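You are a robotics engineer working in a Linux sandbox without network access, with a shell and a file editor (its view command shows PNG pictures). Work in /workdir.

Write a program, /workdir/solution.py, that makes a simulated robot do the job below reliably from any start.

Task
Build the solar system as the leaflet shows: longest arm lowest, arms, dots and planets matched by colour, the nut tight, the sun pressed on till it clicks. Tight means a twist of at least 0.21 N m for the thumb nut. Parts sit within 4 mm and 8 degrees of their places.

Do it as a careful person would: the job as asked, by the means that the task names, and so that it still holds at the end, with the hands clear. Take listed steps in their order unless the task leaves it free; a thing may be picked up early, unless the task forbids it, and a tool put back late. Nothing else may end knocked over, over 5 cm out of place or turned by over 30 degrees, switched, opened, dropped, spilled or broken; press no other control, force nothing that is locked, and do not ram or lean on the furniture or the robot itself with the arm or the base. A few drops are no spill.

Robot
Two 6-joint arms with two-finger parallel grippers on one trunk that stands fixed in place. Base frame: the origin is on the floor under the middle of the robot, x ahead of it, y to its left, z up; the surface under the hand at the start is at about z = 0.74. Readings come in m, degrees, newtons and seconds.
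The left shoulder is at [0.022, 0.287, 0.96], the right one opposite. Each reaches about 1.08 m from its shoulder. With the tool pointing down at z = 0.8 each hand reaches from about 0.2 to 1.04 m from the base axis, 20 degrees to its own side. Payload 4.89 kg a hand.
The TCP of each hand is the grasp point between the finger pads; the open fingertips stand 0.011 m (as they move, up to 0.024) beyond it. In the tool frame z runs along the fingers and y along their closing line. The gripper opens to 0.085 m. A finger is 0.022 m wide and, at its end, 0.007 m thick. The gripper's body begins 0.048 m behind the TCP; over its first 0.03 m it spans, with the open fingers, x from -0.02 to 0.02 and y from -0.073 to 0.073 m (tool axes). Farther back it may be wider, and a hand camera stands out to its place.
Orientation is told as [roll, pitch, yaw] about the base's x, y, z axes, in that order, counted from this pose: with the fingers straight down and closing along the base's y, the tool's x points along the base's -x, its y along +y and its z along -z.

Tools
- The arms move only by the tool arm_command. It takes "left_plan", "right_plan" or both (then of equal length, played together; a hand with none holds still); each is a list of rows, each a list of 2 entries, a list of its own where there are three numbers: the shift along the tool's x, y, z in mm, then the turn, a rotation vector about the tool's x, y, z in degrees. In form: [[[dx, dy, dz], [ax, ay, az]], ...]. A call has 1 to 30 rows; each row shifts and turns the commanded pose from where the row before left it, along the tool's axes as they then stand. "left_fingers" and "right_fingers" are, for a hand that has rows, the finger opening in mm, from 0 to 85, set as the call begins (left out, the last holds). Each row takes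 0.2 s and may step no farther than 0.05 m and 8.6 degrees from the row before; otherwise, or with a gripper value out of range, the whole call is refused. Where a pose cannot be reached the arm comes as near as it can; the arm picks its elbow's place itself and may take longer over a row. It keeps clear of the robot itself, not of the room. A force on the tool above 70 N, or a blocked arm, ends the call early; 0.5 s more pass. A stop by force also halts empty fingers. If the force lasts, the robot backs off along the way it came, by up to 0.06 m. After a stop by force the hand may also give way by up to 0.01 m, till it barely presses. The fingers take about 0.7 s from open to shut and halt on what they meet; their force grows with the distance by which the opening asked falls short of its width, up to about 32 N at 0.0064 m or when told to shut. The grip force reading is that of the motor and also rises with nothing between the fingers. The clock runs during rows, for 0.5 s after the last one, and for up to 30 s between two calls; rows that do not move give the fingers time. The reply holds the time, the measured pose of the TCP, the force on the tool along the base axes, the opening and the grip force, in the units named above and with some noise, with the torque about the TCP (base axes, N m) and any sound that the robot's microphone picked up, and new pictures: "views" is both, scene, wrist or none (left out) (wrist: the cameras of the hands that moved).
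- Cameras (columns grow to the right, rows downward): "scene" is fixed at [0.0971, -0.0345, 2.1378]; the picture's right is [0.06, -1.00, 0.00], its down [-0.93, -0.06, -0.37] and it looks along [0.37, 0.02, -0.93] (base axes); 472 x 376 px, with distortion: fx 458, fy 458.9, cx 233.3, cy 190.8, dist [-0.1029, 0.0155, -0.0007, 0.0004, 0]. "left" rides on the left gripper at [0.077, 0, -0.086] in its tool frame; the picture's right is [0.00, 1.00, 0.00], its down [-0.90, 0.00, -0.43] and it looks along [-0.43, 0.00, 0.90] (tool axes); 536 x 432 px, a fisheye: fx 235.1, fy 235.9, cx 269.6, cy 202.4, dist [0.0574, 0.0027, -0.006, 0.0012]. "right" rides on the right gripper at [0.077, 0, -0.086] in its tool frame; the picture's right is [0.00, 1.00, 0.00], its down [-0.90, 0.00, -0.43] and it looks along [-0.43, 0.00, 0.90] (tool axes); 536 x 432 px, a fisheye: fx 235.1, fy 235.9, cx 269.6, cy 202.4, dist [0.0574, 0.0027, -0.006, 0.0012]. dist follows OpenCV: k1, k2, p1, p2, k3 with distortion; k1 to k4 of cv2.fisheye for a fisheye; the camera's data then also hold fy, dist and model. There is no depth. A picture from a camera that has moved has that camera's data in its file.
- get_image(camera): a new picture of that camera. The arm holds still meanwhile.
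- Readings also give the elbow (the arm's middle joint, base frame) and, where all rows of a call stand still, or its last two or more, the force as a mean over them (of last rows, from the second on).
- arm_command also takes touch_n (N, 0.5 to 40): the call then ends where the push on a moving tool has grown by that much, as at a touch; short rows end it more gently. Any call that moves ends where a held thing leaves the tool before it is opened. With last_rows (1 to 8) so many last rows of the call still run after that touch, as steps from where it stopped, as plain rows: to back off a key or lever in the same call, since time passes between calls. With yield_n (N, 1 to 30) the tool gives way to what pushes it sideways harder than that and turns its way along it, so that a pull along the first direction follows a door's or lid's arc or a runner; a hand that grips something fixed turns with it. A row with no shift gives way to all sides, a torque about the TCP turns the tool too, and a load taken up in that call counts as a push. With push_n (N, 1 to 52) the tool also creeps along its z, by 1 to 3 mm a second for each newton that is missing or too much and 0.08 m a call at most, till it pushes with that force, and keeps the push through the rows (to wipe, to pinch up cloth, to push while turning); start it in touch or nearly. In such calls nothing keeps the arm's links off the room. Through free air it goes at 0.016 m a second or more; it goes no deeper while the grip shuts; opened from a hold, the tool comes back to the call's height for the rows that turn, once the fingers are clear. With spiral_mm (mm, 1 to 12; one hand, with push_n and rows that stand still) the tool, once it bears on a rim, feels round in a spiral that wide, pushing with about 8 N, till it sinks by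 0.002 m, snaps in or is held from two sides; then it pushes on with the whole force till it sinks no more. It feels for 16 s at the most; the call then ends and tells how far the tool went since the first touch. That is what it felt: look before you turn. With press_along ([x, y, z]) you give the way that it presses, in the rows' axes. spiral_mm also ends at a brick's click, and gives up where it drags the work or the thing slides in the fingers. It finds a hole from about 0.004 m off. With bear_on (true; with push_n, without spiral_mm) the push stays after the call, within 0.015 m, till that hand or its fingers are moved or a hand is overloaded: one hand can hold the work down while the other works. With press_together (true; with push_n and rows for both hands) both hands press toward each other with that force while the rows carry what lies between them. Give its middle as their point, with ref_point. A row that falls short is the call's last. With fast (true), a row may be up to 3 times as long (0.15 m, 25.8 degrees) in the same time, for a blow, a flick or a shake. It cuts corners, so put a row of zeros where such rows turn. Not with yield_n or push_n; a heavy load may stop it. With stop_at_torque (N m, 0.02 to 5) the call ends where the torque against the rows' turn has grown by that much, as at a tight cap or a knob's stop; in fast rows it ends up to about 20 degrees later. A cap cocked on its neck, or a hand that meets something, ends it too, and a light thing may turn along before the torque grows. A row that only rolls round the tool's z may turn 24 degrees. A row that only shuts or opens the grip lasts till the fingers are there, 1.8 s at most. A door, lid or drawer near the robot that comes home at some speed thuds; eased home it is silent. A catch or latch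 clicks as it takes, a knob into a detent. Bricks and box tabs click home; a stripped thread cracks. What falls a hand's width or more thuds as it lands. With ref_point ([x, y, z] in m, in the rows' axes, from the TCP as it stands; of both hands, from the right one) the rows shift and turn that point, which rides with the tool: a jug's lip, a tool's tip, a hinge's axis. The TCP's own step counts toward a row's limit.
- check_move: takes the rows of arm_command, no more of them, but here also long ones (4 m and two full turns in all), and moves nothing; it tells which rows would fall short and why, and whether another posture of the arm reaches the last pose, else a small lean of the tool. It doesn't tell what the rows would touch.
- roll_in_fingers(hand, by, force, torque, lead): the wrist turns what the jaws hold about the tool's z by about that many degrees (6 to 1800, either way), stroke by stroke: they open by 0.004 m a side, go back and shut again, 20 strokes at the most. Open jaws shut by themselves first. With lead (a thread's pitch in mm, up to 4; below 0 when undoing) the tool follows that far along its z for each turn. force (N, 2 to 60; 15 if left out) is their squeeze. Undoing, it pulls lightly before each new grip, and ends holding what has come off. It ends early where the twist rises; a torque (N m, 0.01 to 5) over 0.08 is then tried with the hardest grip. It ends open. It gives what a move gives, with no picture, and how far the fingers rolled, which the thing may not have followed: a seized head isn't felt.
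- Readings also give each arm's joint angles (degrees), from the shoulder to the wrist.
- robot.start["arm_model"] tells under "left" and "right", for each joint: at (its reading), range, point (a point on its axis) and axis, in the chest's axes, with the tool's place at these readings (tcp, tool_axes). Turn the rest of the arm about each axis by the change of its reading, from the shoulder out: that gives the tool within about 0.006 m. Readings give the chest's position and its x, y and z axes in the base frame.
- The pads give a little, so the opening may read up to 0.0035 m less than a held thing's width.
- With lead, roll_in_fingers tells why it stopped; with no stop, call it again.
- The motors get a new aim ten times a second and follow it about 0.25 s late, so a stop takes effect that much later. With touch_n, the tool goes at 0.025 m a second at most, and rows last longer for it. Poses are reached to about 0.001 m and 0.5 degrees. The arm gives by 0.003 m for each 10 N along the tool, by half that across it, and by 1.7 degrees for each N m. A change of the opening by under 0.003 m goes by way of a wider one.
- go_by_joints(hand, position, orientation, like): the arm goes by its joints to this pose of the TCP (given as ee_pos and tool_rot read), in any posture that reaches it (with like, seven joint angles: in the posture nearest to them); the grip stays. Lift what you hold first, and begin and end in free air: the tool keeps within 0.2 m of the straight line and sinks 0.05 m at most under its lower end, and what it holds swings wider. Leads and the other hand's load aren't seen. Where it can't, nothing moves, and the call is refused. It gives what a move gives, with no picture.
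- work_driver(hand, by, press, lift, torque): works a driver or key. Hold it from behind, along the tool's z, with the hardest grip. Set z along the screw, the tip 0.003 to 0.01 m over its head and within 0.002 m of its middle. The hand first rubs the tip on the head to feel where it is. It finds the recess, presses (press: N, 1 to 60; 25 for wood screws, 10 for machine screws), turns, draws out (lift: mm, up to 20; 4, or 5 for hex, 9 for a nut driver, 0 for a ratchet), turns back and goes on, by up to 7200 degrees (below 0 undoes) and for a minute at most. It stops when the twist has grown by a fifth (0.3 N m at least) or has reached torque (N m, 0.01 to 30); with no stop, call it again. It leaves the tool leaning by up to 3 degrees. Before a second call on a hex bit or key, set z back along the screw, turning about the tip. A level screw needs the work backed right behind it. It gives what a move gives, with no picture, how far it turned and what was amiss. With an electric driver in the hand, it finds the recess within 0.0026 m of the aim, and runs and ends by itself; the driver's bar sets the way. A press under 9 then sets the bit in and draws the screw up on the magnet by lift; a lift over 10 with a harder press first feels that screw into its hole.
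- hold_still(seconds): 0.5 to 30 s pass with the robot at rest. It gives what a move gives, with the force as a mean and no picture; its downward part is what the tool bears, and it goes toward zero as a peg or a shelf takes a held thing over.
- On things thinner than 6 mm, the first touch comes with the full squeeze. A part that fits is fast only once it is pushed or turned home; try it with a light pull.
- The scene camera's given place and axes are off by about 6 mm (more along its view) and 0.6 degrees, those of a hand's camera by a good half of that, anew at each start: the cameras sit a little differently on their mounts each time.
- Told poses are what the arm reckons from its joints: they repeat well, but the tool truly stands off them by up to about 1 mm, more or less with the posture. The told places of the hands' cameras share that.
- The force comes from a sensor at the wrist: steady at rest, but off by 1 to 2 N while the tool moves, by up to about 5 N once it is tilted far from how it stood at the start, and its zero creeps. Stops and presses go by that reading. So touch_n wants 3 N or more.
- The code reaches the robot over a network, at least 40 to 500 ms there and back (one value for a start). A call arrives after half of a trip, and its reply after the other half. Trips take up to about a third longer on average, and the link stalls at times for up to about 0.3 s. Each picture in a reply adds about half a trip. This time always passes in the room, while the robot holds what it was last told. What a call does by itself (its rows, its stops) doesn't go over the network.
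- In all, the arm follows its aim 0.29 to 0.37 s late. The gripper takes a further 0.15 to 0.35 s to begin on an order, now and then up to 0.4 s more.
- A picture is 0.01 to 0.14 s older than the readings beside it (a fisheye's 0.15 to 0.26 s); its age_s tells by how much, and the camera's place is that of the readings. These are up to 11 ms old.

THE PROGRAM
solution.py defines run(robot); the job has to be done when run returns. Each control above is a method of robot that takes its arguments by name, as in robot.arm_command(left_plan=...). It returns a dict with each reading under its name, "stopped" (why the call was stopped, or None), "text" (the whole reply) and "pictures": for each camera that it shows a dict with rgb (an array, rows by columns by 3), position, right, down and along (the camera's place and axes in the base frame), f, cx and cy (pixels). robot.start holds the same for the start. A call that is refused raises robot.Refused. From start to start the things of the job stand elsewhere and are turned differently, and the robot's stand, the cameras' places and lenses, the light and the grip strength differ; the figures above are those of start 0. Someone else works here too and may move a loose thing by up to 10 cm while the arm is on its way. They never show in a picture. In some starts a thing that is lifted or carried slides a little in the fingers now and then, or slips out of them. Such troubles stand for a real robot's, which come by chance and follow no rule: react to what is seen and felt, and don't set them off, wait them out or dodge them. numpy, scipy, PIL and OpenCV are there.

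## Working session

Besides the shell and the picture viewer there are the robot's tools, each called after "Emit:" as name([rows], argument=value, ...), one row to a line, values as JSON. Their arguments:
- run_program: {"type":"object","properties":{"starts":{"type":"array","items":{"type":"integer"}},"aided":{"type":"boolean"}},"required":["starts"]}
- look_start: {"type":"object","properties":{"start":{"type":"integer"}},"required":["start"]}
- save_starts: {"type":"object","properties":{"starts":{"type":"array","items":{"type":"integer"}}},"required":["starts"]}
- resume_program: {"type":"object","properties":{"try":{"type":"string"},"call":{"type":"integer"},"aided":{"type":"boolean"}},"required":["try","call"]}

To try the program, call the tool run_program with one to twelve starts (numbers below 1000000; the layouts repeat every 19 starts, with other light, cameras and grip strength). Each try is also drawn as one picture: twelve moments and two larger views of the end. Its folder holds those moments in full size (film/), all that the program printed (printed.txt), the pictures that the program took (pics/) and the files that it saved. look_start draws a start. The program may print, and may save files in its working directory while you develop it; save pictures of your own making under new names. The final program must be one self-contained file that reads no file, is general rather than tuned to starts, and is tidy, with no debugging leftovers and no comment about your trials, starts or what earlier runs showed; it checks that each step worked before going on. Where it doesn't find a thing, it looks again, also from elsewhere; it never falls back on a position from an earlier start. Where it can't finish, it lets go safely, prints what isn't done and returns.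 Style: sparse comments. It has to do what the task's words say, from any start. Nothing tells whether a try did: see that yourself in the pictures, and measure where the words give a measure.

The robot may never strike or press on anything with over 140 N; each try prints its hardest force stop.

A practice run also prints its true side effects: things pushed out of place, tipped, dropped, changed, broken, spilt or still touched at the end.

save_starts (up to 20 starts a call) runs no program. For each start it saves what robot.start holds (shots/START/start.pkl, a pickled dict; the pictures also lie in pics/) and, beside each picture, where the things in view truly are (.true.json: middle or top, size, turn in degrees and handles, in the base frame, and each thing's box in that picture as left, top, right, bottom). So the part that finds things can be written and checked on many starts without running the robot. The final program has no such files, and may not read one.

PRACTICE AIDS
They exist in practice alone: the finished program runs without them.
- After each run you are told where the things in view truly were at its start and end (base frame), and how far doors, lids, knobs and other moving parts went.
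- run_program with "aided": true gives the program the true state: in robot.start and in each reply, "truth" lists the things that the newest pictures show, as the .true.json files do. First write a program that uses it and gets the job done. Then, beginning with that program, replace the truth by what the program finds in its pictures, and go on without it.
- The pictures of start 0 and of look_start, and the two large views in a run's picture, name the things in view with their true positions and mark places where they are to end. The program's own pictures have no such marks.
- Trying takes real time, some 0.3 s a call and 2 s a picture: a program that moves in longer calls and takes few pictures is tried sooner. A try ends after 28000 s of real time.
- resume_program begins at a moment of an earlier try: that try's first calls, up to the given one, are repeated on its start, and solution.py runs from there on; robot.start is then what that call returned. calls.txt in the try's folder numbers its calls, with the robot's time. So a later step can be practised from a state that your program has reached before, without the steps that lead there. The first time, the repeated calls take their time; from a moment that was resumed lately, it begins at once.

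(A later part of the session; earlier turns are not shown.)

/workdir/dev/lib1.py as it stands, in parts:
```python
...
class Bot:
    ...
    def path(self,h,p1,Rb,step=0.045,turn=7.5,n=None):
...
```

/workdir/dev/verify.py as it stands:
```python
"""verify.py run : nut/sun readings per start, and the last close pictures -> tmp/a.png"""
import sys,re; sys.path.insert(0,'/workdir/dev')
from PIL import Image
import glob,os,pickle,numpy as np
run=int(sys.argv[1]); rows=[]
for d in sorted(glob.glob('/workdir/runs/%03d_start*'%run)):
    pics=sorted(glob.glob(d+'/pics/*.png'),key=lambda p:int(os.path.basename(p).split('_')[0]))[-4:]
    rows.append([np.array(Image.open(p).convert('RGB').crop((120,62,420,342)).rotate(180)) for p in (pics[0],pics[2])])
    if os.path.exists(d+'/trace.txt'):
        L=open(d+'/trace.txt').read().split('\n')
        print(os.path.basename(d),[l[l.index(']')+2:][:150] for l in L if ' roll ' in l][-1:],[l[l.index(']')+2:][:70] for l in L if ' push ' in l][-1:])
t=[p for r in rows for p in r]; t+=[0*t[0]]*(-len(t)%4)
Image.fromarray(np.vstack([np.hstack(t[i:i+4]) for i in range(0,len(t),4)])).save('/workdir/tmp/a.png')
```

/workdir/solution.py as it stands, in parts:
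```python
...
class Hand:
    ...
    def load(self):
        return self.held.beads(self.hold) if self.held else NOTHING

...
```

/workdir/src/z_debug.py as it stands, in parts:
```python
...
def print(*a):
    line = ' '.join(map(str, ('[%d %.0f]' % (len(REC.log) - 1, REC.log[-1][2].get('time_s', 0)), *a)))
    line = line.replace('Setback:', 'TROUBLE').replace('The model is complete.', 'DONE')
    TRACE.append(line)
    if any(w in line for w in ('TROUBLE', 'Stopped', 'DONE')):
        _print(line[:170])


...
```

View /workdir/runs/023_start4003/film.png

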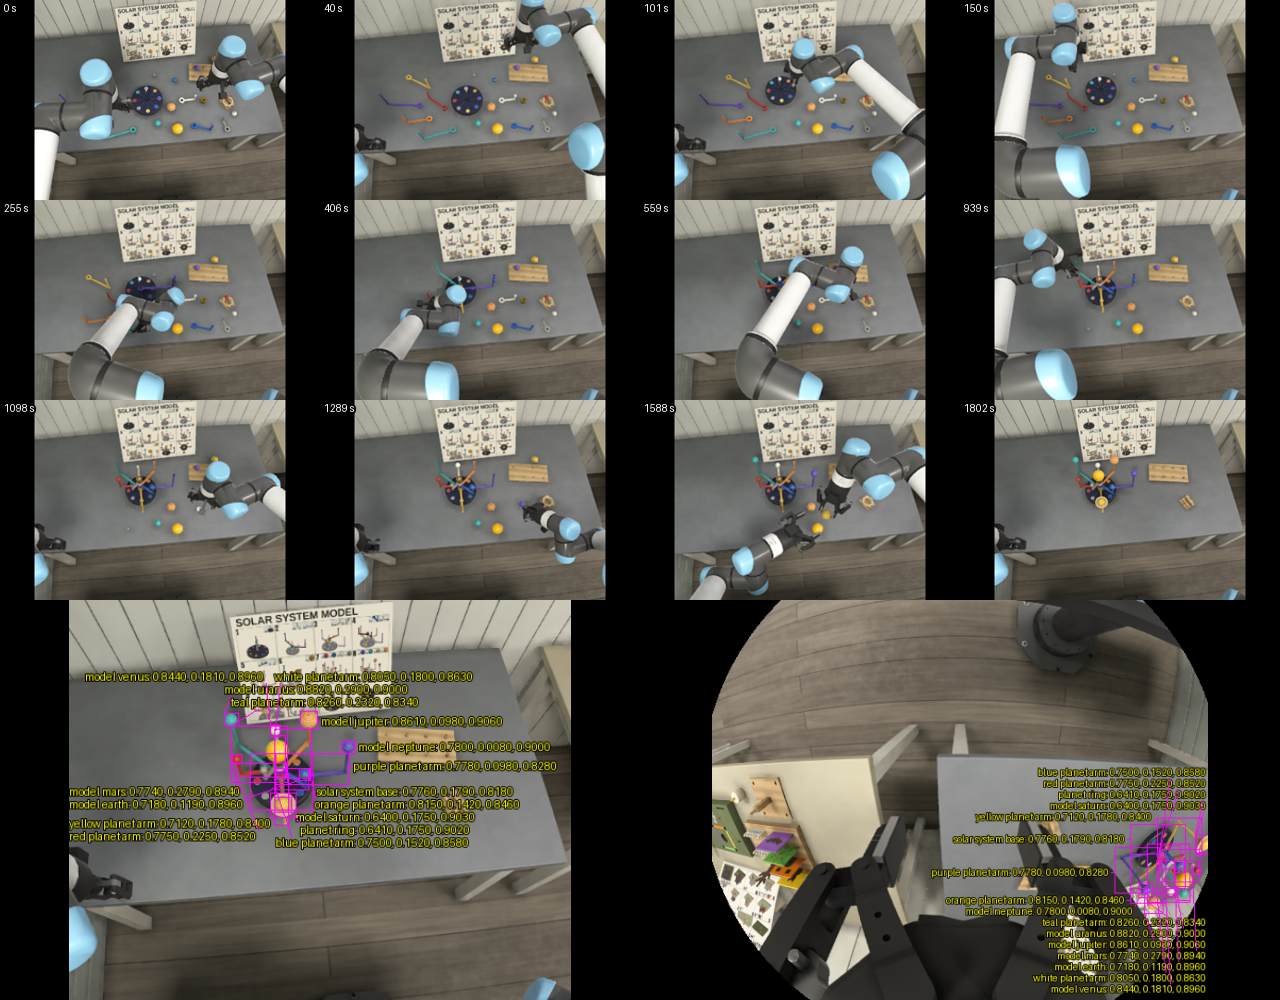

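Emit:
run_program(starts=[4008,4009,4010,4011,4014,4015])

```text
start 4008: the program ran to its end; ended at 1538 s after 558 calls; force stops 0; side effects: none; picture: runs/024_start4008/film.png
truly, at the start (base frame, m): solar system base middle [0.546, -0.016, 0.818], turned 13.0 degrees; purple planet arm middle [0.565, 0.365, 0.806], turned 99.0 degrees; model neptune middle [0.772, -0.255, 0.755], turned -121.0 degrees; teal planet arm middle [0.391, 0.299, 0.8], turned 81.0 degrees; model uranus middle [0.765, -0.359, 0.755], turned 22.0 degrees; yellow planet arm middle [0.713, 0.349, 0.794], turned -5.0 degrees; model saturn middle [0.686, -0.256, 0.768], turned 167.0 degrees; planet ring middle [0.517, -0.431, 0.757], turned -95.0 degrees; orange planet arm middle [0.475, 0.289, 0.788], turned 94.0 degrees; model jupiter middle [0.418, -0.298, 0.762], turned 101.0 degrees; red planet arm middle [0.625, 0.175, 0.782], turned 45.0 degrees; model mars middle [0.518, -0.167, 0.75], turned 58.0 degrees; blue planet arm middle [0.378, -0.242, 0.776], turned 102.0 degrees; model earth middle [0.606, -0.305, 0.762], turned -11.0 degrees; white planet arm middle [0.453, -0.224, 0.77], turned -78.0 degrees; model venus middle [0.586, -0.44, 0.752], turned 1.0 degrees
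truly, at the end (base frame, m): solar system base middle [0.545, -0.016, 0.818], turned 14.0 degrees; purple planet arm middle [0.624, 0.003, 0.828], turned 13.0 degrees; model neptune middle [0.712, 0.024, 0.9], turned -150.0 degrees; teal planet arm middle [0.483, 0.022, 0.834], turned 149.0 degrees; model uranus middle [0.413, 0.064, 0.9], turned 37.0 degrees; yellow planet arm middle [0.56, -0.077, 0.84], turned -76.0 degrees; model saturn middle [0.577, -0.148, 0.903], turned 164.0 degrees; planet ring middle [0.577, -0.147, 0.902], turned -102.0 degrees; orange planet arm middle [0.573, 0.031, 0.846], turned 58.0 degrees; model jupiter middle [0.607, 0.085, 0.906], turned 93.0 degrees; red planet arm middle [0.501, -0.026, 0.852], turned -167.0 degrees; model mars middle [0.448, -0.039, 0.894], turned 118.0 degrees; blue planet arm middle [0.577, -0.035, 0.858], turned -31.0 degrees; model earth middle [0.616, -0.059, 0.896], turned -86.0 degrees; white planet arm middle [0.538, 0.013, 0.863], turned 104.0 degrees; model venus middle [0.529, 0.051, 0.896], turned 31.0 degrees
Setback: venus does not find its seat.
Setback: jupiter does not find its seat.
The model is complete.

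start 4009: the program ran to its end; ended at 1704 s after 655 calls; force stops 0; side effects: none; picture: runs/024_start4009/film.png
truly, at the start (base frame, m): solar system base middle [0.715, 0.05, 0.818], turned -90.0 degrees; purple planet arm middle [0.704, 0.406, 0.806], turned 75.0 degrees; model neptune middle [0.674, -0.083, 0.755], turned -90.0 degrees; teal planet arm middle [0.551, 0.179, 0.8], turned -101.0 degrees; model uranus middle [0.526, 0.035, 0.755], turned -155.0 degrees; yellow planet arm middle [0.866, 0.326, 0.794], turned -24.0 degrees; model saturn middle [0.775, -0.171, 0.768], turned -72.0 degrees; planet ring middle [0.691, -0.361, 0.757], turned -54.0 degrees; orange planet arm middle [0.555, 0.361, 0.788], turned 101.0 degrees; model jupiter middle [0.798, -0.074, 0.761], turned 98.0 degrees; red planet arm middle [0.75, 0.2, 0.782], turned -141.0 degrees; model mars middle [0.704, -0.149, 0.75], turned -49.0 degrees; blue planet arm middle [0.552, -0.264, 0.776], turned -77.0 degrees; model earth middle [0.672, -0.459, 0.752], turned 130.0 degrees; white planet arm middle [0.643, -0.278, 0.77], turned 173.0 degrees; model venus middle [0.497, -0.354, 0.752], turned -34.0 degrees
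truly, at the end (base frame, m): solar system base middle [0.715, 0.05, 0.818], turned -90.0 degrees; purple planet arm middle [0.715, -0.031, 0.828], turned -90.0 degrees; model neptune middle [0.715, -0.122, 0.9], turned 135.0 degrees; teal planet arm middle [0.766, 0.101, 0.834], turned 45.0 degrees; model uranus middle [0.823, 0.159, 0.9], turned 71.0 degrees; yellow planet arm middle [0.652, 0.05, 0.84], turned -180.0 degrees; model saturn middle [0.58, 0.05, 0.903], turned -41.0 degrees; planet ring middle [0.579, 0.05, 0.902], turned -73.0 degrees; orange planet arm middle [0.754, 0.012, 0.846], turned -45.0 degrees; model jupiter middle [0.799, -0.033, 0.906], turned 52.0 degrees; red planet arm middle [0.715, 0.096, 0.852], turned 90.0 degrees; model mars middle [0.715, 0.15, 0.894], turned -80.0 degrees; blue planet arm middle [0.689, 0.024, 0.858], turned -135.0 degrees; model earth middle [0.655, -0.009, 0.896], turned 144.0 degrees; white planet arm middle [0.744, 0.05, 0.863], turned 0.0 degrees; model venus middle [0.782, 0.05, 0.896], turned -4.0 degrees
Setback: nut slipped out of the fingers.
Setback: nut slipped out of the fingers.
Setback: no clear way for the right hand.
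Setback: saturn does not find its seat.
The model is complete.

start 4010: the program ran to its end; ended at 1636 s after 599 calls; force stops 0; side effects: none; picture: runs/024_start4010/film.png
truly, at the start (base frame, m): solar system base middle [0.505, -0.004, 0.818], turned 92.0 degrees; purple planet arm middle [0.525, 0.312, 0.806], turned 93.0 degrees; model neptune middle [0.644, -0.308, 0.765], turned -155.0 degrees; teal planet arm middle [0.394, 0.239, 0.8], turned 104.0 degrees; model uranus middle [0.69, -0.498, 0.755], turned 54.0 degrees; yellow planet arm middle [0.719, 0.226, 0.794], turned -102.0 degrees; model saturn middle [0.473, -0.423, 0.758], turned 92.0 degrees; planet ring middle [0.477, -0.36, 0.757], turned -55.0 degrees; orange planet arm middle [0.47, 0.298, 0.788], turned 92.0 degrees; model jupiter middle [0.557, -0.142, 0.761], turned 161.0 degrees; red planet arm middle [0.633, 0.33, 0.782], turned 92.0 degrees; model mars middle [0.699, -0.176, 0.75], turned -131.0 degrees; blue planet arm middle [0.377, -0.275, 0.776], turned -78.0 degrees; model earth middle [0.763, -0.061, 0.752], turned -44.0 degrees; white planet arm middle [0.462, -0.246, 0.77], turned -77.0 degrees; model venus middle [0.757, -0.448, 0.752], turned 134.0 degrees
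truly, at the end (base frame, m): solar system base middle [0.505, -0.004, 0.818], turned 92.0 degrees; purple planet arm middle [0.502, 0.077, 0.828], turned 92.0 degrees; model neptune middle [0.499, 0.168, 0.9], turned -141.0 degrees; teal planet arm middle [0.456, -0.057, 0.834], turned -133.0 degrees; model uranus middle [0.399, -0.116, 0.9], turned 85.0 degrees; yellow planet arm middle [0.568, -0.002, 0.84], turned 2.0 degrees; model saturn middle [0.64, 0.001, 0.903], turned 152.0 degrees; planet ring middle [0.641, 0.0, 0.902], turned -88.0 degrees; orange planet arm middle [0.466, 0.034, 0.846], turned 137.0 degrees; model jupiter middle [0.419, 0.077, 0.906], turned 162.0 degrees; red planet arm middle [0.507, -0.049, 0.852], turned -88.0 degrees; model mars middle [0.508, -0.103, 0.894], turned -147.0 degrees; blue planet arm middle [0.531, 0.024, 0.858], turned 47.0 degrees; model earth middle [0.562, 0.057, 0.896], turned -45.0 degrees; white planet arm middle [0.476, -0.004, 0.863], turned -178.0 degrees; model venus middle [0.437, -0.005, 0.896], turned 61.0 degrees
Setback: venus is not seen in the fingers.
The model is complete.

start 4011: the program ran to its end; ended at 1273 s after 471 calls; force stops 0; side effects: none; picture: runs/024_start4011/film.png
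truly, at the start (base frame, m): solar system base middle [0.697, 0.028, 0.818], turned 113.0 degrees; purple planet arm middle [0.669, 0.316, 0.806], turned 95.0 degrees; model neptune middle [0.728, -0.126, 0.755], turned -56.0 degrees; teal planet arm middle [0.531, 0.246, 0.8], turned 69.0 degrees; model uranus middle [0.914, -0.147, 0.755], turned -31.0 degrees; yellow planet arm middle [0.833, 0.224, 0.794], turned -51.0 degrees; model saturn middle [0.824, -0.141, 0.758], turned -8.0 degrees; planet ring middle [0.651, -0.431, 0.757], turned -107.0 degrees; orange planet arm middle [0.615, 0.299, 0.788], turned 90.0 degrees; model jupiter middle [0.906, 0.031, 0.761], turned -137.0 degrees; red planet arm middle [0.73, 0.287, 0.782], turned 83.0 degrees; model mars middle [0.86, -0.2, 0.75], turned 151.0 degrees; blue planet arm middle [0.551, -0.165, 0.776], turned -91.0 degrees; model earth middle [0.602, -0.143, 0.752], turned 157.0 degrees; white planet arm middle [0.66, -0.144, 0.77], turned -89.0 degrees; model venus middle [0.826, -0.502, 0.752], turned -140.0 degrees
truly, at the end (base frame, m): solar system base middle [0.697, 0.028, 0.818], turned 113.0 degrees; purple planet arm middle [0.666, 0.102, 0.828], turned 113.0 degrees; model neptune middle [0.631, 0.186, 0.9], turned -85.0 degrees; teal planet arm middle [0.67, -0.039, 0.834], turned -112.0 degrees; model uranus middle [0.639, -0.115, 0.9], turned 59.0 degrees; yellow planet arm middle [0.756, 0.053, 0.84], turned 23.0 degrees; model saturn middle [0.822, 0.082, 0.903], turned 14.0 degrees; planet ring middle [0.821, 0.081, 0.902], turned -168.0 degrees; orange planet arm middle [0.647, 0.048, 0.846], turned 158.0 degrees; model jupiter middle [0.588, 0.072, 0.906], turned -91.0 degrees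; red planet arm middle [0.716, -0.014, 0.852], turned -66.0 degrees; model mars middle [0.738, -0.063, 0.894], turned 166.0 degrees; blue planet arm middle [0.711, 0.062, 0.858], turned 68.0 degrees; model earth middle [0.729, 0.105, 0.896], turned 143.0 degrees; white planet arm middle [0.67, 0.017, 0.863], turned -157.0 degrees; model venus middle [0.635, 0.002, 0.896], turned -66.0 degrees
The model is complete.

start 4014: the program ran to its end; ended at 1409 s after 458 calls; force stops 0; side effects: none; picture: runs/024_start4014/film.png
truly, at the start (base frame, m): solar system base middle [0.651, 0.182, 0.818], turned -50.0 degrees; purple planet arm middle [0.676, 0.45, 0.806], turned 83.0 degrees; model neptune middle [0.848, -0.021, 0.755], turned -46.0 degrees; teal planet arm middle [0.517, 0.419, 0.8], turned 94.0 degrees; model uranus middle [0.69, -0.232, 0.755], turned 63.0 degrees; yellow planet arm middle [0.871, 0.288, 0.794], turned 49.0 degrees; model saturn middle [0.764, -0.105, 0.758], turned 21.0 degrees; planet ring middle [0.678, -0.309, 0.757], turned -85.0 degrees; orange planet arm middle [0.593, 0.402, 0.788], turned 104.0 degrees; model jupiter middle [0.761, -0.046, 0.761], turned -34.0 degrees; red planet arm middle [0.746, 0.436, 0.782], turned 99.0 degrees; model mars middle [0.568, -0.35, 0.75], turned 142.0 degrees; blue planet arm middle [0.559, -0.158, 0.776], turned 96.0 degrees; model earth middle [0.879, -0.184, 0.752], turned 30.0 degrees; white planet arm middle [0.66, -0.097, 0.77], turned 34.0 degrees; model venus middle [0.804, -0.194, 0.762], turned -163.0 degrees
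truly, at the end (base frame, m): solar system base middle [0.651, 0.182, 0.818], turned -50.0 degrees; purple planet arm middle [0.704, 0.12, 0.828], turned -50.0 degrees; model neptune middle [0.762, 0.05, 0.9], turned -31.0 degrees; teal planet arm middle [0.657, 0.254, 0.834], turned 86.0 degrees; model uranus middle [0.663, 0.335, 0.9], turned -42.0 degrees; yellow planet arm middle [0.604, 0.141, 0.84], turned -139.0 degrees; model saturn middle [0.549, 0.093, 0.903], turned -115.0 degrees; planet ring middle [0.548, 0.093, 0.902], turned -79.0 degrees; orange planet arm middle [0.706, 0.178, 0.846], turned -5.0 degrees; model jupiter middle [0.769, 0.173, 0.906], turned -49.0 degrees; red planet arm middle [0.623, 0.217, 0.852], turned 130.0 degrees; model mars middle [0.588, 0.258, 0.894], turned 158.0 degrees; blue planet arm middle [0.649, 0.145, 0.858], turned -95.0 degrees; model earth middle [0.645, 0.099, 0.896], turned 89.0 degrees; white planet arm middle [0.674, 0.201, 0.863], turned 40.0 degrees; model venus middle [0.703, 0.226, 0.896], turned -13.0 degrees
The model is complete.

start 4015: the program ran to its end; ended at 1402 s after 468 calls; force stops 0; side effects: none; picture: runs/024_start4015/film.png
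truly, at the start (base frame, m): solar system base middle [0.591, 0.117, 0.818], turned 171.0 degrees; purple planet arm middle [0.635, 0.325, 0.806], turned 90.0 degrees; model neptune middle [0.625, -0.421, 0.755], turned 71.0 degrees; teal planet arm middle [0.497, 0.319, 0.8], turned 91.0 degrees; model uranus middle [0.554, -0.314, 0.755], turned 176.0 degrees; yellow planet arm middle [0.798, 0.087, 0.794], turned 52.0 degrees; model saturn middle [0.782, -0.466, 0.759], turned -76.0 degrees; planet ring middle [0.592, -0.369, 0.757], turned -103.0 degrees; orange planet arm middle [0.552, 0.298, 0.788], turned 95.0 degrees; model jupiter middle [0.789, -0.113, 0.761], turned 97.0 degrees; red planet arm middle [0.815, 0.258, 0.782], turned -132.0 degrees; model mars middle [0.87, -0.169, 0.75], turned -34.0 degrees; blue planet arm middle [0.488, -0.208, 0.776], turned -77.0 degrees; model earth middle [0.678, -0.213, 0.752], turned -154.0 degrees; white planet arm middle [0.611, -0.128, 0.77], turned 0.0 degrees; model venus middle [0.648, -0.302, 0.752], turned 9.0 degrees
truly, at the end (base frame, m): solar system base middle [0.591, 0.117, 0.818], turned 171.0 degrees; purple planet arm middle [0.511, 0.129, 0.828], turned 171.0 degrees; model neptune middle [0.421, 0.142, 0.9], turned 146.0 degrees; teal planet arm middle [0.634, 0.059, 0.834], turned -53.0 degrees; model uranus middle [0.683, -0.007, 0.9], turned -152.0 degrees; yellow planet arm middle [0.6, 0.18, 0.84], turned 82.0 degrees; model saturn middle [0.61, 0.251, 0.903], turned 51.0 degrees; planet ring middle [0.61, 0.252, 0.902], turned -11.0 degrees; orange planet arm middle [0.548, 0.084, 0.846], turned -143.0 degrees; model jupiter middle [0.497, 0.047, 0.906], turned 97.0 degrees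; red planet arm middle [0.636, 0.111, 0.852], turned -8.0 degrees; model mars middle [0.69, 0.103, 0.894], turned -19.0 degrees; blue planet arm middle [0.569, 0.147, 0.858], turned 126.0 degrees; model earth middle [0.542, 0.184, 0.896], turned -109.0 degrees; white planet arm middle [0.587, 0.088, 0.863], turned -99.0 degrees; model venus middle [0.581, 0.05, 0.896], turned 10.0 degrees
The model is complete.
```

```bash
cd /workdir; python3 dev/verify.py 024; cmp solution.py runs/024_start4015/solution.py && echo same; sed -n 1,50p runs/023_start4003/calls.txt | tr '\n' ';'; python3 - <<'E'
import glob,json,os
for p in sorted(glob.glob('/workdir/runs/023_start4003/pics/*.json'),key=lambda p:int(os.path.basename(p).split('_')[0]))[:24]:
    j=json.load(open(p)); print(os.path.basename(p), j.get('position'), j.get('time_s'))
E
```

```text
same
1 3.4 s arm_command;2 5.6 s arm_command;3 6.6 s arm_command;4 8.9 s arm_command;5 9.9 s arm_command;6 12.3 s arm_command;7 13.3 s arm_command;8 16.2 s arm_command;9 17.2 s arm_command;10 19.5 s arm_command;11 20.6 s arm_command;12 22.9 s arm_command;13 23.9 s arm_command;14 27.2 s arm_command;15 29.2 s arm_command;16 30.3 s arm_command;17 32.6 s arm_command;18 33.6 s arm_command;19 35.9 s arm_command;20 36.9 s arm_command;21 39.8 s arm_command;22 40.9 s arm_command;23 43.2 s arm_command;24 44.2 s arm_command;25 46.5 s arm_command;26 47.5 s arm_command;27 55.1 s arm_command;28 56.1 s arm_command;29 59.0 s arm_command;30 60.0 s arm_command;31 63.2 s arm_command;32 64.2 s arm_command;33 67.1 s arm_command;34 68.1 s arm_command;35 71.1 s arm_command;36 72.1 s arm_command;37 75.2 s arm_command;38 76.2 s arm_command;39 79.3 s arm_command;40 80.3 s arm_command;41 89.5 s arm_command;42 92.3 s arm_command;43 93.3 s arm_command;44 96.3 s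 arm_command;45 97.3 s arm_command;46 100.4 s arm_command;47 101.5 s arm_command;48 104.4 s arm_command;49 105.4 s arm_command;50 108.3 s arm_command;000_left.json [0.4623, 0.2689, 1.1603] None
000_scene.json [0.2389, 0.1377, 1.8405] None
000_right.json [0.5536, -0.1268, 1.0982] None
004_left.json [0.4231, 0.4195, 1.1154] None
006_left.json [0.5848, 0.3995, 1.1162] None
009_left.json [0.7439, 0.3799, 1.1161] None
011_left.json [0.7439, 0.0998, 1.1157] None
014_left.json [0.5844, 0.1601, 1.1157] None
016_left.json [0.4235, 0.1311, 1.1155] None
020_right.json [0.4246, -0.4202, 1.1174] None
023_right.json [0.5825, -0.3998, 1.1173] None
025_right.json [0.7431, -0.3799, 1.1175] None
028_right.json [0.7424, -0.1002, 1.1168] None
030_right.json [0.583, -0.1594, 1.1162] None
033_right.json [0.4232, -0.1295, 1.1168] None
036_right.json [0.8345, 0.1007, 1.1229] None
038_right.json [0.7974, 0.0475, 1.0339] None
041_right.json [0.6932, 0.0209, 1.0342] None
043_right.json [0.5714, 0.0566, 1.1237] None
046_right.json [0.5925, 0.1821, 1.0337] None
048_right.json [0.5979, 0.2536, 1.107] None
051_right.json [0.7386, 0.2305, 1.0508] None
055_right.json [0.8342, 0.0466, 1.1151] None
058_right.json [0.7984, 0.034, 1.0251] None
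```

View /workdir/tmp/a.png

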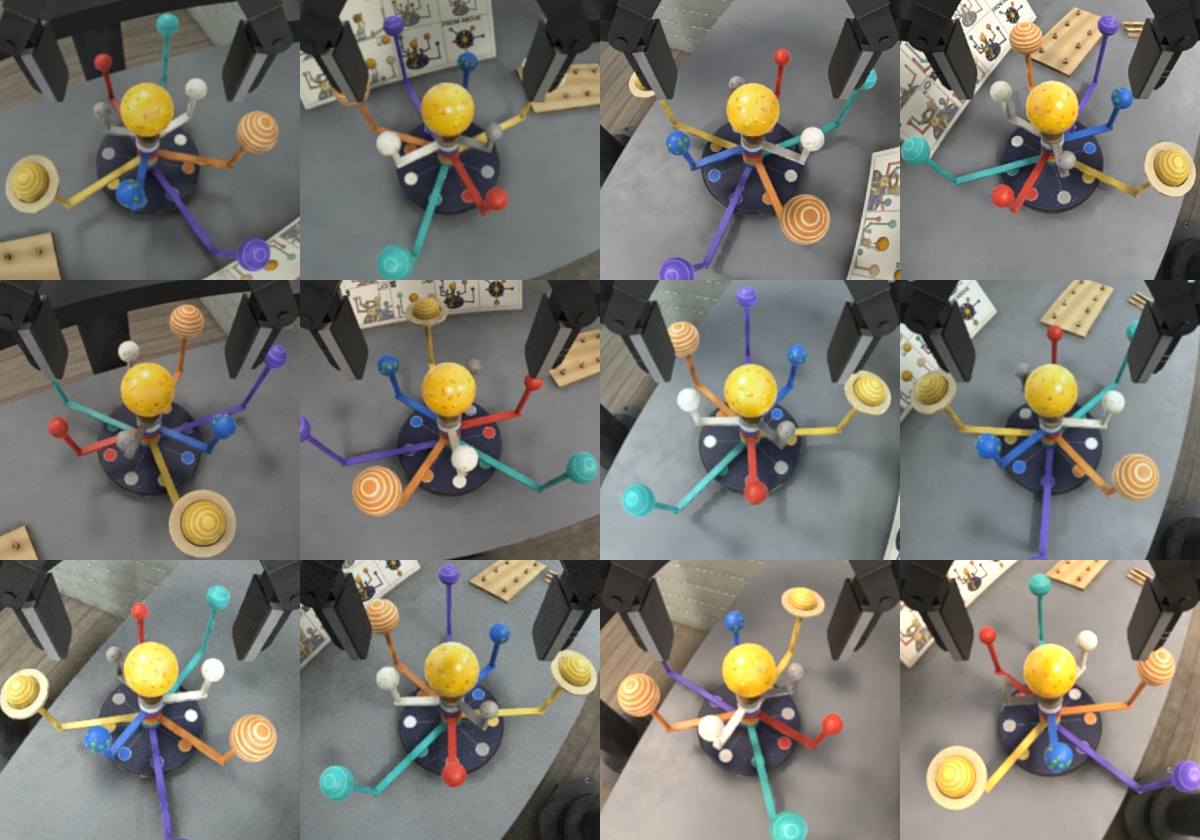

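```bash
cd /workdir && sed -n 1745,2003p solution.py
```

```text
        self.park(self.other(hand))
        for attempt in range(3):
            place = self.placing(hand, thing, hand.hold, hand.width, self.free_places(hand), self.beads(), attempt > 0)
            if not place:
                raise Trouble('no free place for ' + thing.name)
            above = shifted(place.pose, 0.09 * Z)
            moved = apart(hand.pose, above)[0]
            self.go(hand, above)
            if attempt and moved < 0.05:
                break
            view = hand.look()
            with contextlib.suppress(Trouble):
                self.follow_hold(hand, view)
            self.follow_neighbours([view], place.pose[:3, 3])
        hand.lower(shifted(place.pose, 0.015 * Z), 4)
        if hand.lower(shifted(place.pose, -0.5 * MM * Z), 4, 2 * MM) > 0.012 and hand.failures < 3:
            raise Trouble('%s met something above the table' % thing.name)
        hand.release(place.opening)
        thing.pose, thing.tumbled = settled(thing, thing.pose), thing.tumbled or thing.axis[2] < 0.95
        hand.rise(0.06)

    def follow_support(self, part, views):
        """Brings the base up to date, and the arm or planet that is to carry a part."""
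        view, dots = views[-1], dot_places(self.base.pose)
        if (view.shows(dots) & ~hidden(dots, view.eye, view.load)).sum() > 3:
            if 3 * MM < self.follow_base([view]) < math.inf:
                del views[:-1]
            self.follow_base(views)
        if self.support(part) is not self.base:
            self.seated(self.support(part), views, 0.55)

    def line_up(self, hand):
        """Brings the held part to just above its support, by sight. Returns how to place it, if that can be done."""
        part, views = hand.held, []
        self.park(self.other(hand))
        for clearance in (0.05, 0.016, 0.016, 0.016, 0.016):
            place = self.mounting(hand, part, hand.hold, hand.width, self.beads(), bool(views))
            if not place:
                return None
            above = shifted(place.pose, (self.entry(part) + clearance) * Z)
            distance, turned = apart(hand.pose, above)
            if len(views) > 1 and distance < 3 * MM and turned < 4:
                hand.move(shifted(place.pose, (self.entry(part) + 5 * MM) * Z))
                return place
            self.go(hand, above)
            views.append(hand.look())
            self.follow_hold(hand, views[-1])
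            if not hand.failures and self.base_gone(views[-1]):
                raise Trouble('the base is not seen at its place')
            self.follow_support(part, views)
        raise Trouble('%s cannot be lined up' % part.name)

    def slide_arm_down(self, hand, pose):
        entry = self.entry(hand.held)
        if hand.lower(shifted(pose, (entry - 0.016) * Z), 4, 1.5 * MM) > 8 * MM:
            return False
        for twist in (0, 0, 2.5, -5, 7.5, -10):
            if twist:
                hand.move(hand.pose @ hand.hold @ frame(2 * MM * Z, turn(Z, twist)) @ inverse(hand.hold))
            left = hand.slide(pose[2, 3] - OVERSHOOT, 12, 2 * MM, 3) - OVERSHOOT
            if left < SEAT_PLAY:
                return left > -SEAT_PLAY
        return False

    def lower_onto(self, hand, pose):
        """Lowers a planet onto its pin, or the ring onto Saturn, feeling round for the way in."""
        entry = self.entry(hand.held)
        for offset in [np.zeros(3), *circle(2.5 * MM, 0, count=5)][:6 if hand.failures else 1]:
            target = shifted(pose, offset - OVERSHOOT * Z)
            if offset.any():
                hand.rise(5 * MM)
                hand.move(shifted(pose, offset + (entry + 5 * MM) * Z))
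            left = hand.lower(target, 3.5, MM) - OVERSHOOT
            for _ in range(2):
                if MM < left < entry - MM:
                    left = hand.slide(target[2, 3], 6, MM, 1.5) - OVERSHOOT
            if left < SEAT_PLAY:
                return left > -SEAT_PLAY
        return False

    @staticmethod
    def lower_nut(hand, pose):
        """Lowers the nut over the plain end of the post until it meets the thread."""
        if hand.lower(pose, 4, 1.5 * MM) > THREAD_START:
            hand.play([hand.pose] * 8, push_n=8, spiral_mm=3)
        return 2 * MM < (hand.pose - pose)[2, 3] < THREAD_START

    @staticmethod
    def press_sun_on(hand, pose):
        hand.heard = ''
        left = hand.lower(shifted(pose, 3 * MM * Z), 3.5, MM)
        for options in ({'push_n': 10}, {'push_n': 16, 'spiral_mm': 3}):
            if 'snap' not in hand.heard and (hand.inspected or left < 8 * MM):
                hand.play([hand.pose] * 8, **options)
        return 'snap' in hand.heard

    def tighten(self, nut):
        """Screws down the nut that sits on the post, with the tool along the post."""
        hold = inverse(pinch(nut.waist, pointing(0), nut.girth, 6 * MM))
        places = [self.mounting(hand, nut, hold, nut.girth, self.beads(nut), True) for hand in self.hands]
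        place = cheapest(filter(None, places), lambda grip: 0.0)
        if not place:
            raise Trouble('no way to take hold of the nut')
        hand = place.hand
        self.park(self.other(hand))
        self.go(hand, shifted(place.pose, 0.07 * Z), place.opening)
        moved = self.follow_base([hand.look()])
        if moved == math.inf:
            raise Trouble('the base is not seen at its place')
        if moved > 2 * MM:
            return
        if hand.lower(shifted(place.pose, 6 * MM * Z), 5, 3 * MM) > 2 * MM:
            raise Trouble('the fingers met something above the nut')
        for _ in range(8):
            hand.roll(1800, NUT_TORQUE, THREAD_PITCH)
            if hand.stopped:
                break
            if hand.pose[2, 3] < place.pose[2, 3] - MM:
                hand.rise(4 * MM)
        if 'torque asked for' not in hand.stopped:
            raise Trouble('the nut does not get tight')
        self.finish_with(hand, nut)

    def seated(self, part, views, least=0.4):
        """Whether the pictures show a part at its place in the model; its pose is brought up to date."""
        goal = self.goal(part)
        freedom = loose(0.3, 0.5, 0.3, 2) if part.kind == 'arm' else loose(1, 1, 3 * bool(part.bodies or part.rims))
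        pose, share = fit(part, goal, views, freedom, self.beads(part), rough=True)
        if share < least or not self.in_place(part, pose):
            return False
        part.pose = pose
        return True

    def check_model(self, parts):
        """Looks at the model from all sides. Parts that are not seen at their places count as lost."""
        centre = self.base.position + 0.1 * Z
        hand = self.nearest_hand(centre)
        views = self.look_from(hand, [self.viewpoint(hand, centre, spin, 0.3) for spin in (-135, -45, 45, 135)])
        if self.follow_base(views) == math.inf:
            self.find_base(views)
        for support in self.parts:
            if support.mounted and support not in parts:
                self.seated(support, views, 0.55)
        lost = [part for part in parts if not self.seated(part, views)]
        for part in lost:
            part.pose, part.mounted, part.tumbled = None, False, True
        if lost:
            raise Trouble('%s is not seen at its place' % lost[0].name)

    def finish_with(self, hand, part):
        part.pose, part.mounted = self.goal(part), True
        hand.rise(self.entry(part) + 0.05)
        view = hand.look()
        if part.kind == 'nut' or self.base_gone(view) or not self.seated(part, [view]):
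            self.check_model([part])

    def square_up(self, arm, grip):
        """Turns a mounted arm to the middle of its hub's play."""
        hand, goal = grip.hand, self.goal(arm)
        askew = bearing(arm.pose[:3, 0] @ goal[:3, :3])
        if abs(math.radians(askew)) * arm.seat[0] > 3 * MM:
            self.park(self.other(hand))
            self.go(hand, shifted(grip.pose, self.entry(arm) * Z), grip.opening)
            if hand.lower(grip.pose, 5) < 2 * MM:
                hand.grip(0)
                hand.move(goal @ spun(-askew) @ inverse(goal) @ hand.pose)
                hand.grip(grip.opening)
            self.finish_with(hand, arm)

    def mount(self, hand):
        part = hand.held
        place = self.line_up(hand)
        if not place:
            return self.put_aside(hand)
        special = {'nut': self.lower_nut, 'sun': self.press_sun_on}
        if not special.get(part.name, self.slide_arm_down if part.kind == 'arm' else self.lower_onto)(hand, place.pose):
            raise Miss('%s does not find its seat' % part.name)
        hand.release(place.opening)
        if part.kind == 'nut':
            return hand.rise(0.06)
        self.finish_with(hand, part)
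        if part.kind == 'arm':
            self.square_up(part, place)

    def advance(self, part):
        """One step towards having a part mounted."""
        hand = next((hand for hand in self.hands if hand.held), None)
        if hand is None:
            if part.pose is None:
                raise Trouble('%s is not in sight' % part.name)
            if part.kind == 'nut' and self.on_post(part) and (part.pose - self.goal(part))[2, 3] < THREAD_START:
                self.tighten(part)
            elif part.name != 'sun' and self.in_place(part, part.pose):
                part.mounted = True
            else:
                self.pick(*self.next_grip(part))
        elif hand.held is not part or hand.failures > 1 or self.in_the_way(part):
            self.put_aside(hand)
        elif part.kind == 'ball' and not hand.inspected and (hand.failures or part.tumbled or part.axis[2] < 0.98):
            self.inspect(hand)
        else:
            self.mount(hand)

    def recover(self, part, trouble):
        """Lifts the hands clear and, unless a second try with the part in the hand is due, looks at everything."""
        for hand in self.hands:
            hand.back_off(CARRY_HEIGHT + 0.04)
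        second_try = isinstance(trouble, Miss) and any(hand.held and hand.failures < 2 for hand in self.hands)
        if self.area and not second_try:
            self.look_again(part)

    def build(self):
        steps, setback = collections.Counter(), None
        while True:
            part = next((part for part in self.parts if not part.mounted), None)
            steps[part] += 4 if setback else 1
            if steps[part] > MOST_STEPS:
                raise Trouble('too many tries')
            try:
                if setback:
                    self.recover(part, setback)
                    setback = None
                elif self.area is None:
                    self.first_look()
                elif part:
                    self.advance(part)
                else:
                    covered = [self.support(part) for part in self.parts] + [self.things['nut']]
                    return self.check_model([part for part in self.parts if part not in covered])
            except (Trouble, self.refused) as trouble:
                print('Setback: %s.' % trouble)
                setback = trouble

    def leave(self, hand):
        """Puts down what the hand still holds and takes it out of the way."""
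        for step in (self.put_aside, self.set_down_here):
            with contextlib.suppress(Trouble, self.refused):
                hand.back_off(CARRY_HEIGHT + 0.04)
                if hand.held:
                    step(hand)
        with contextlib.suppress(Trouble, self.refused):
            self.park(hand)

    @staticmethod
    def set_down_here(hand):
        hand.lower(shifted(hand.pose, (TABLE - hand.held.lowest(hand.pose @ hand.hold)) * Z), 4, 3 * MM)
        hand.release(hand.width + 8 * MM)
        hand.move(hand.raised(hand.pose, CARRY_HEIGHT + 0.04))


def run(robot):
    job = Job(robot)
    try:
        job.build()
        print('The model is complete.')
    except (Trouble, robot.Refused) as trouble:
        print('Stopped: %s. Not done: %s.' % (trouble, ', '.join(p.name for p in job.parts if not p.mounted)))
    for hand in sorted(job.hands, key=lambda hand: hand.held is None):
        job.leave(hand)
```

```bash
cd /workdir && cmp solution.py tmp/final_023.py && echo unchanged; grep -n "^import\|^from" solution.py; grep -n "#" solution.py | head -20; grep -n -i "trial\|debug\|todo\|earlier run\|start [0-9]" solution.py
```

```text
unchanged
6:import collections
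7:import contextlib
8:import functools
9:import itertools
10:import math
12:import cv2
13:import numpy as np
14:from scipy.optimize import least_squares
15:from scipy.spatial.transform import Rotation
24:# Colour: distance from hub to pin, heights of the pin's collar and of its tip (mm). Longest first.
27:# Colour: the angle of its dot on the base (degrees).
29:# Name: colour, diameter, height when it stands on the flat round its hole (mm). In the leaflet's order.
33:# Colour: hue, its tolerance (degrees), least saturation.
48:# ---------------------------------------------------------------- geometry
130:# ---------------------------------------------------------------- shapes (given in mm)
277:# ---------------------------------------------------------------- pictures
367:        # The table's grey is bluer than that of the parts.
378:# ---------------------------------------------------------------- fitting outlines
463:    # Shadows change only the brightness, so that counts less than the hue.
513:                # The last column lets blur make the whole outline look a little fatter or thinner.
537:# ---------------------------------------------------------------- finding things
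540:# How much darker than its rim a spot is that may be a ball's hole, and one that surely is.
659:        # A thing that lies on top of another is nearer to the camera than it was guessed to be.
754:# ---------------------------------------------------------------- the robot
758:# Between trunk, walls and table.
761:# A tool pose at which something went wrong, and the extra cost of like poses within a distance of it.
1024:                # Close to the ends of the way, the hand has to make do with the room that is there.
1040:# ---------------------------------------------------------------- the scene
1280:# ---------------------------------------------------------------- choosing grips and places
```

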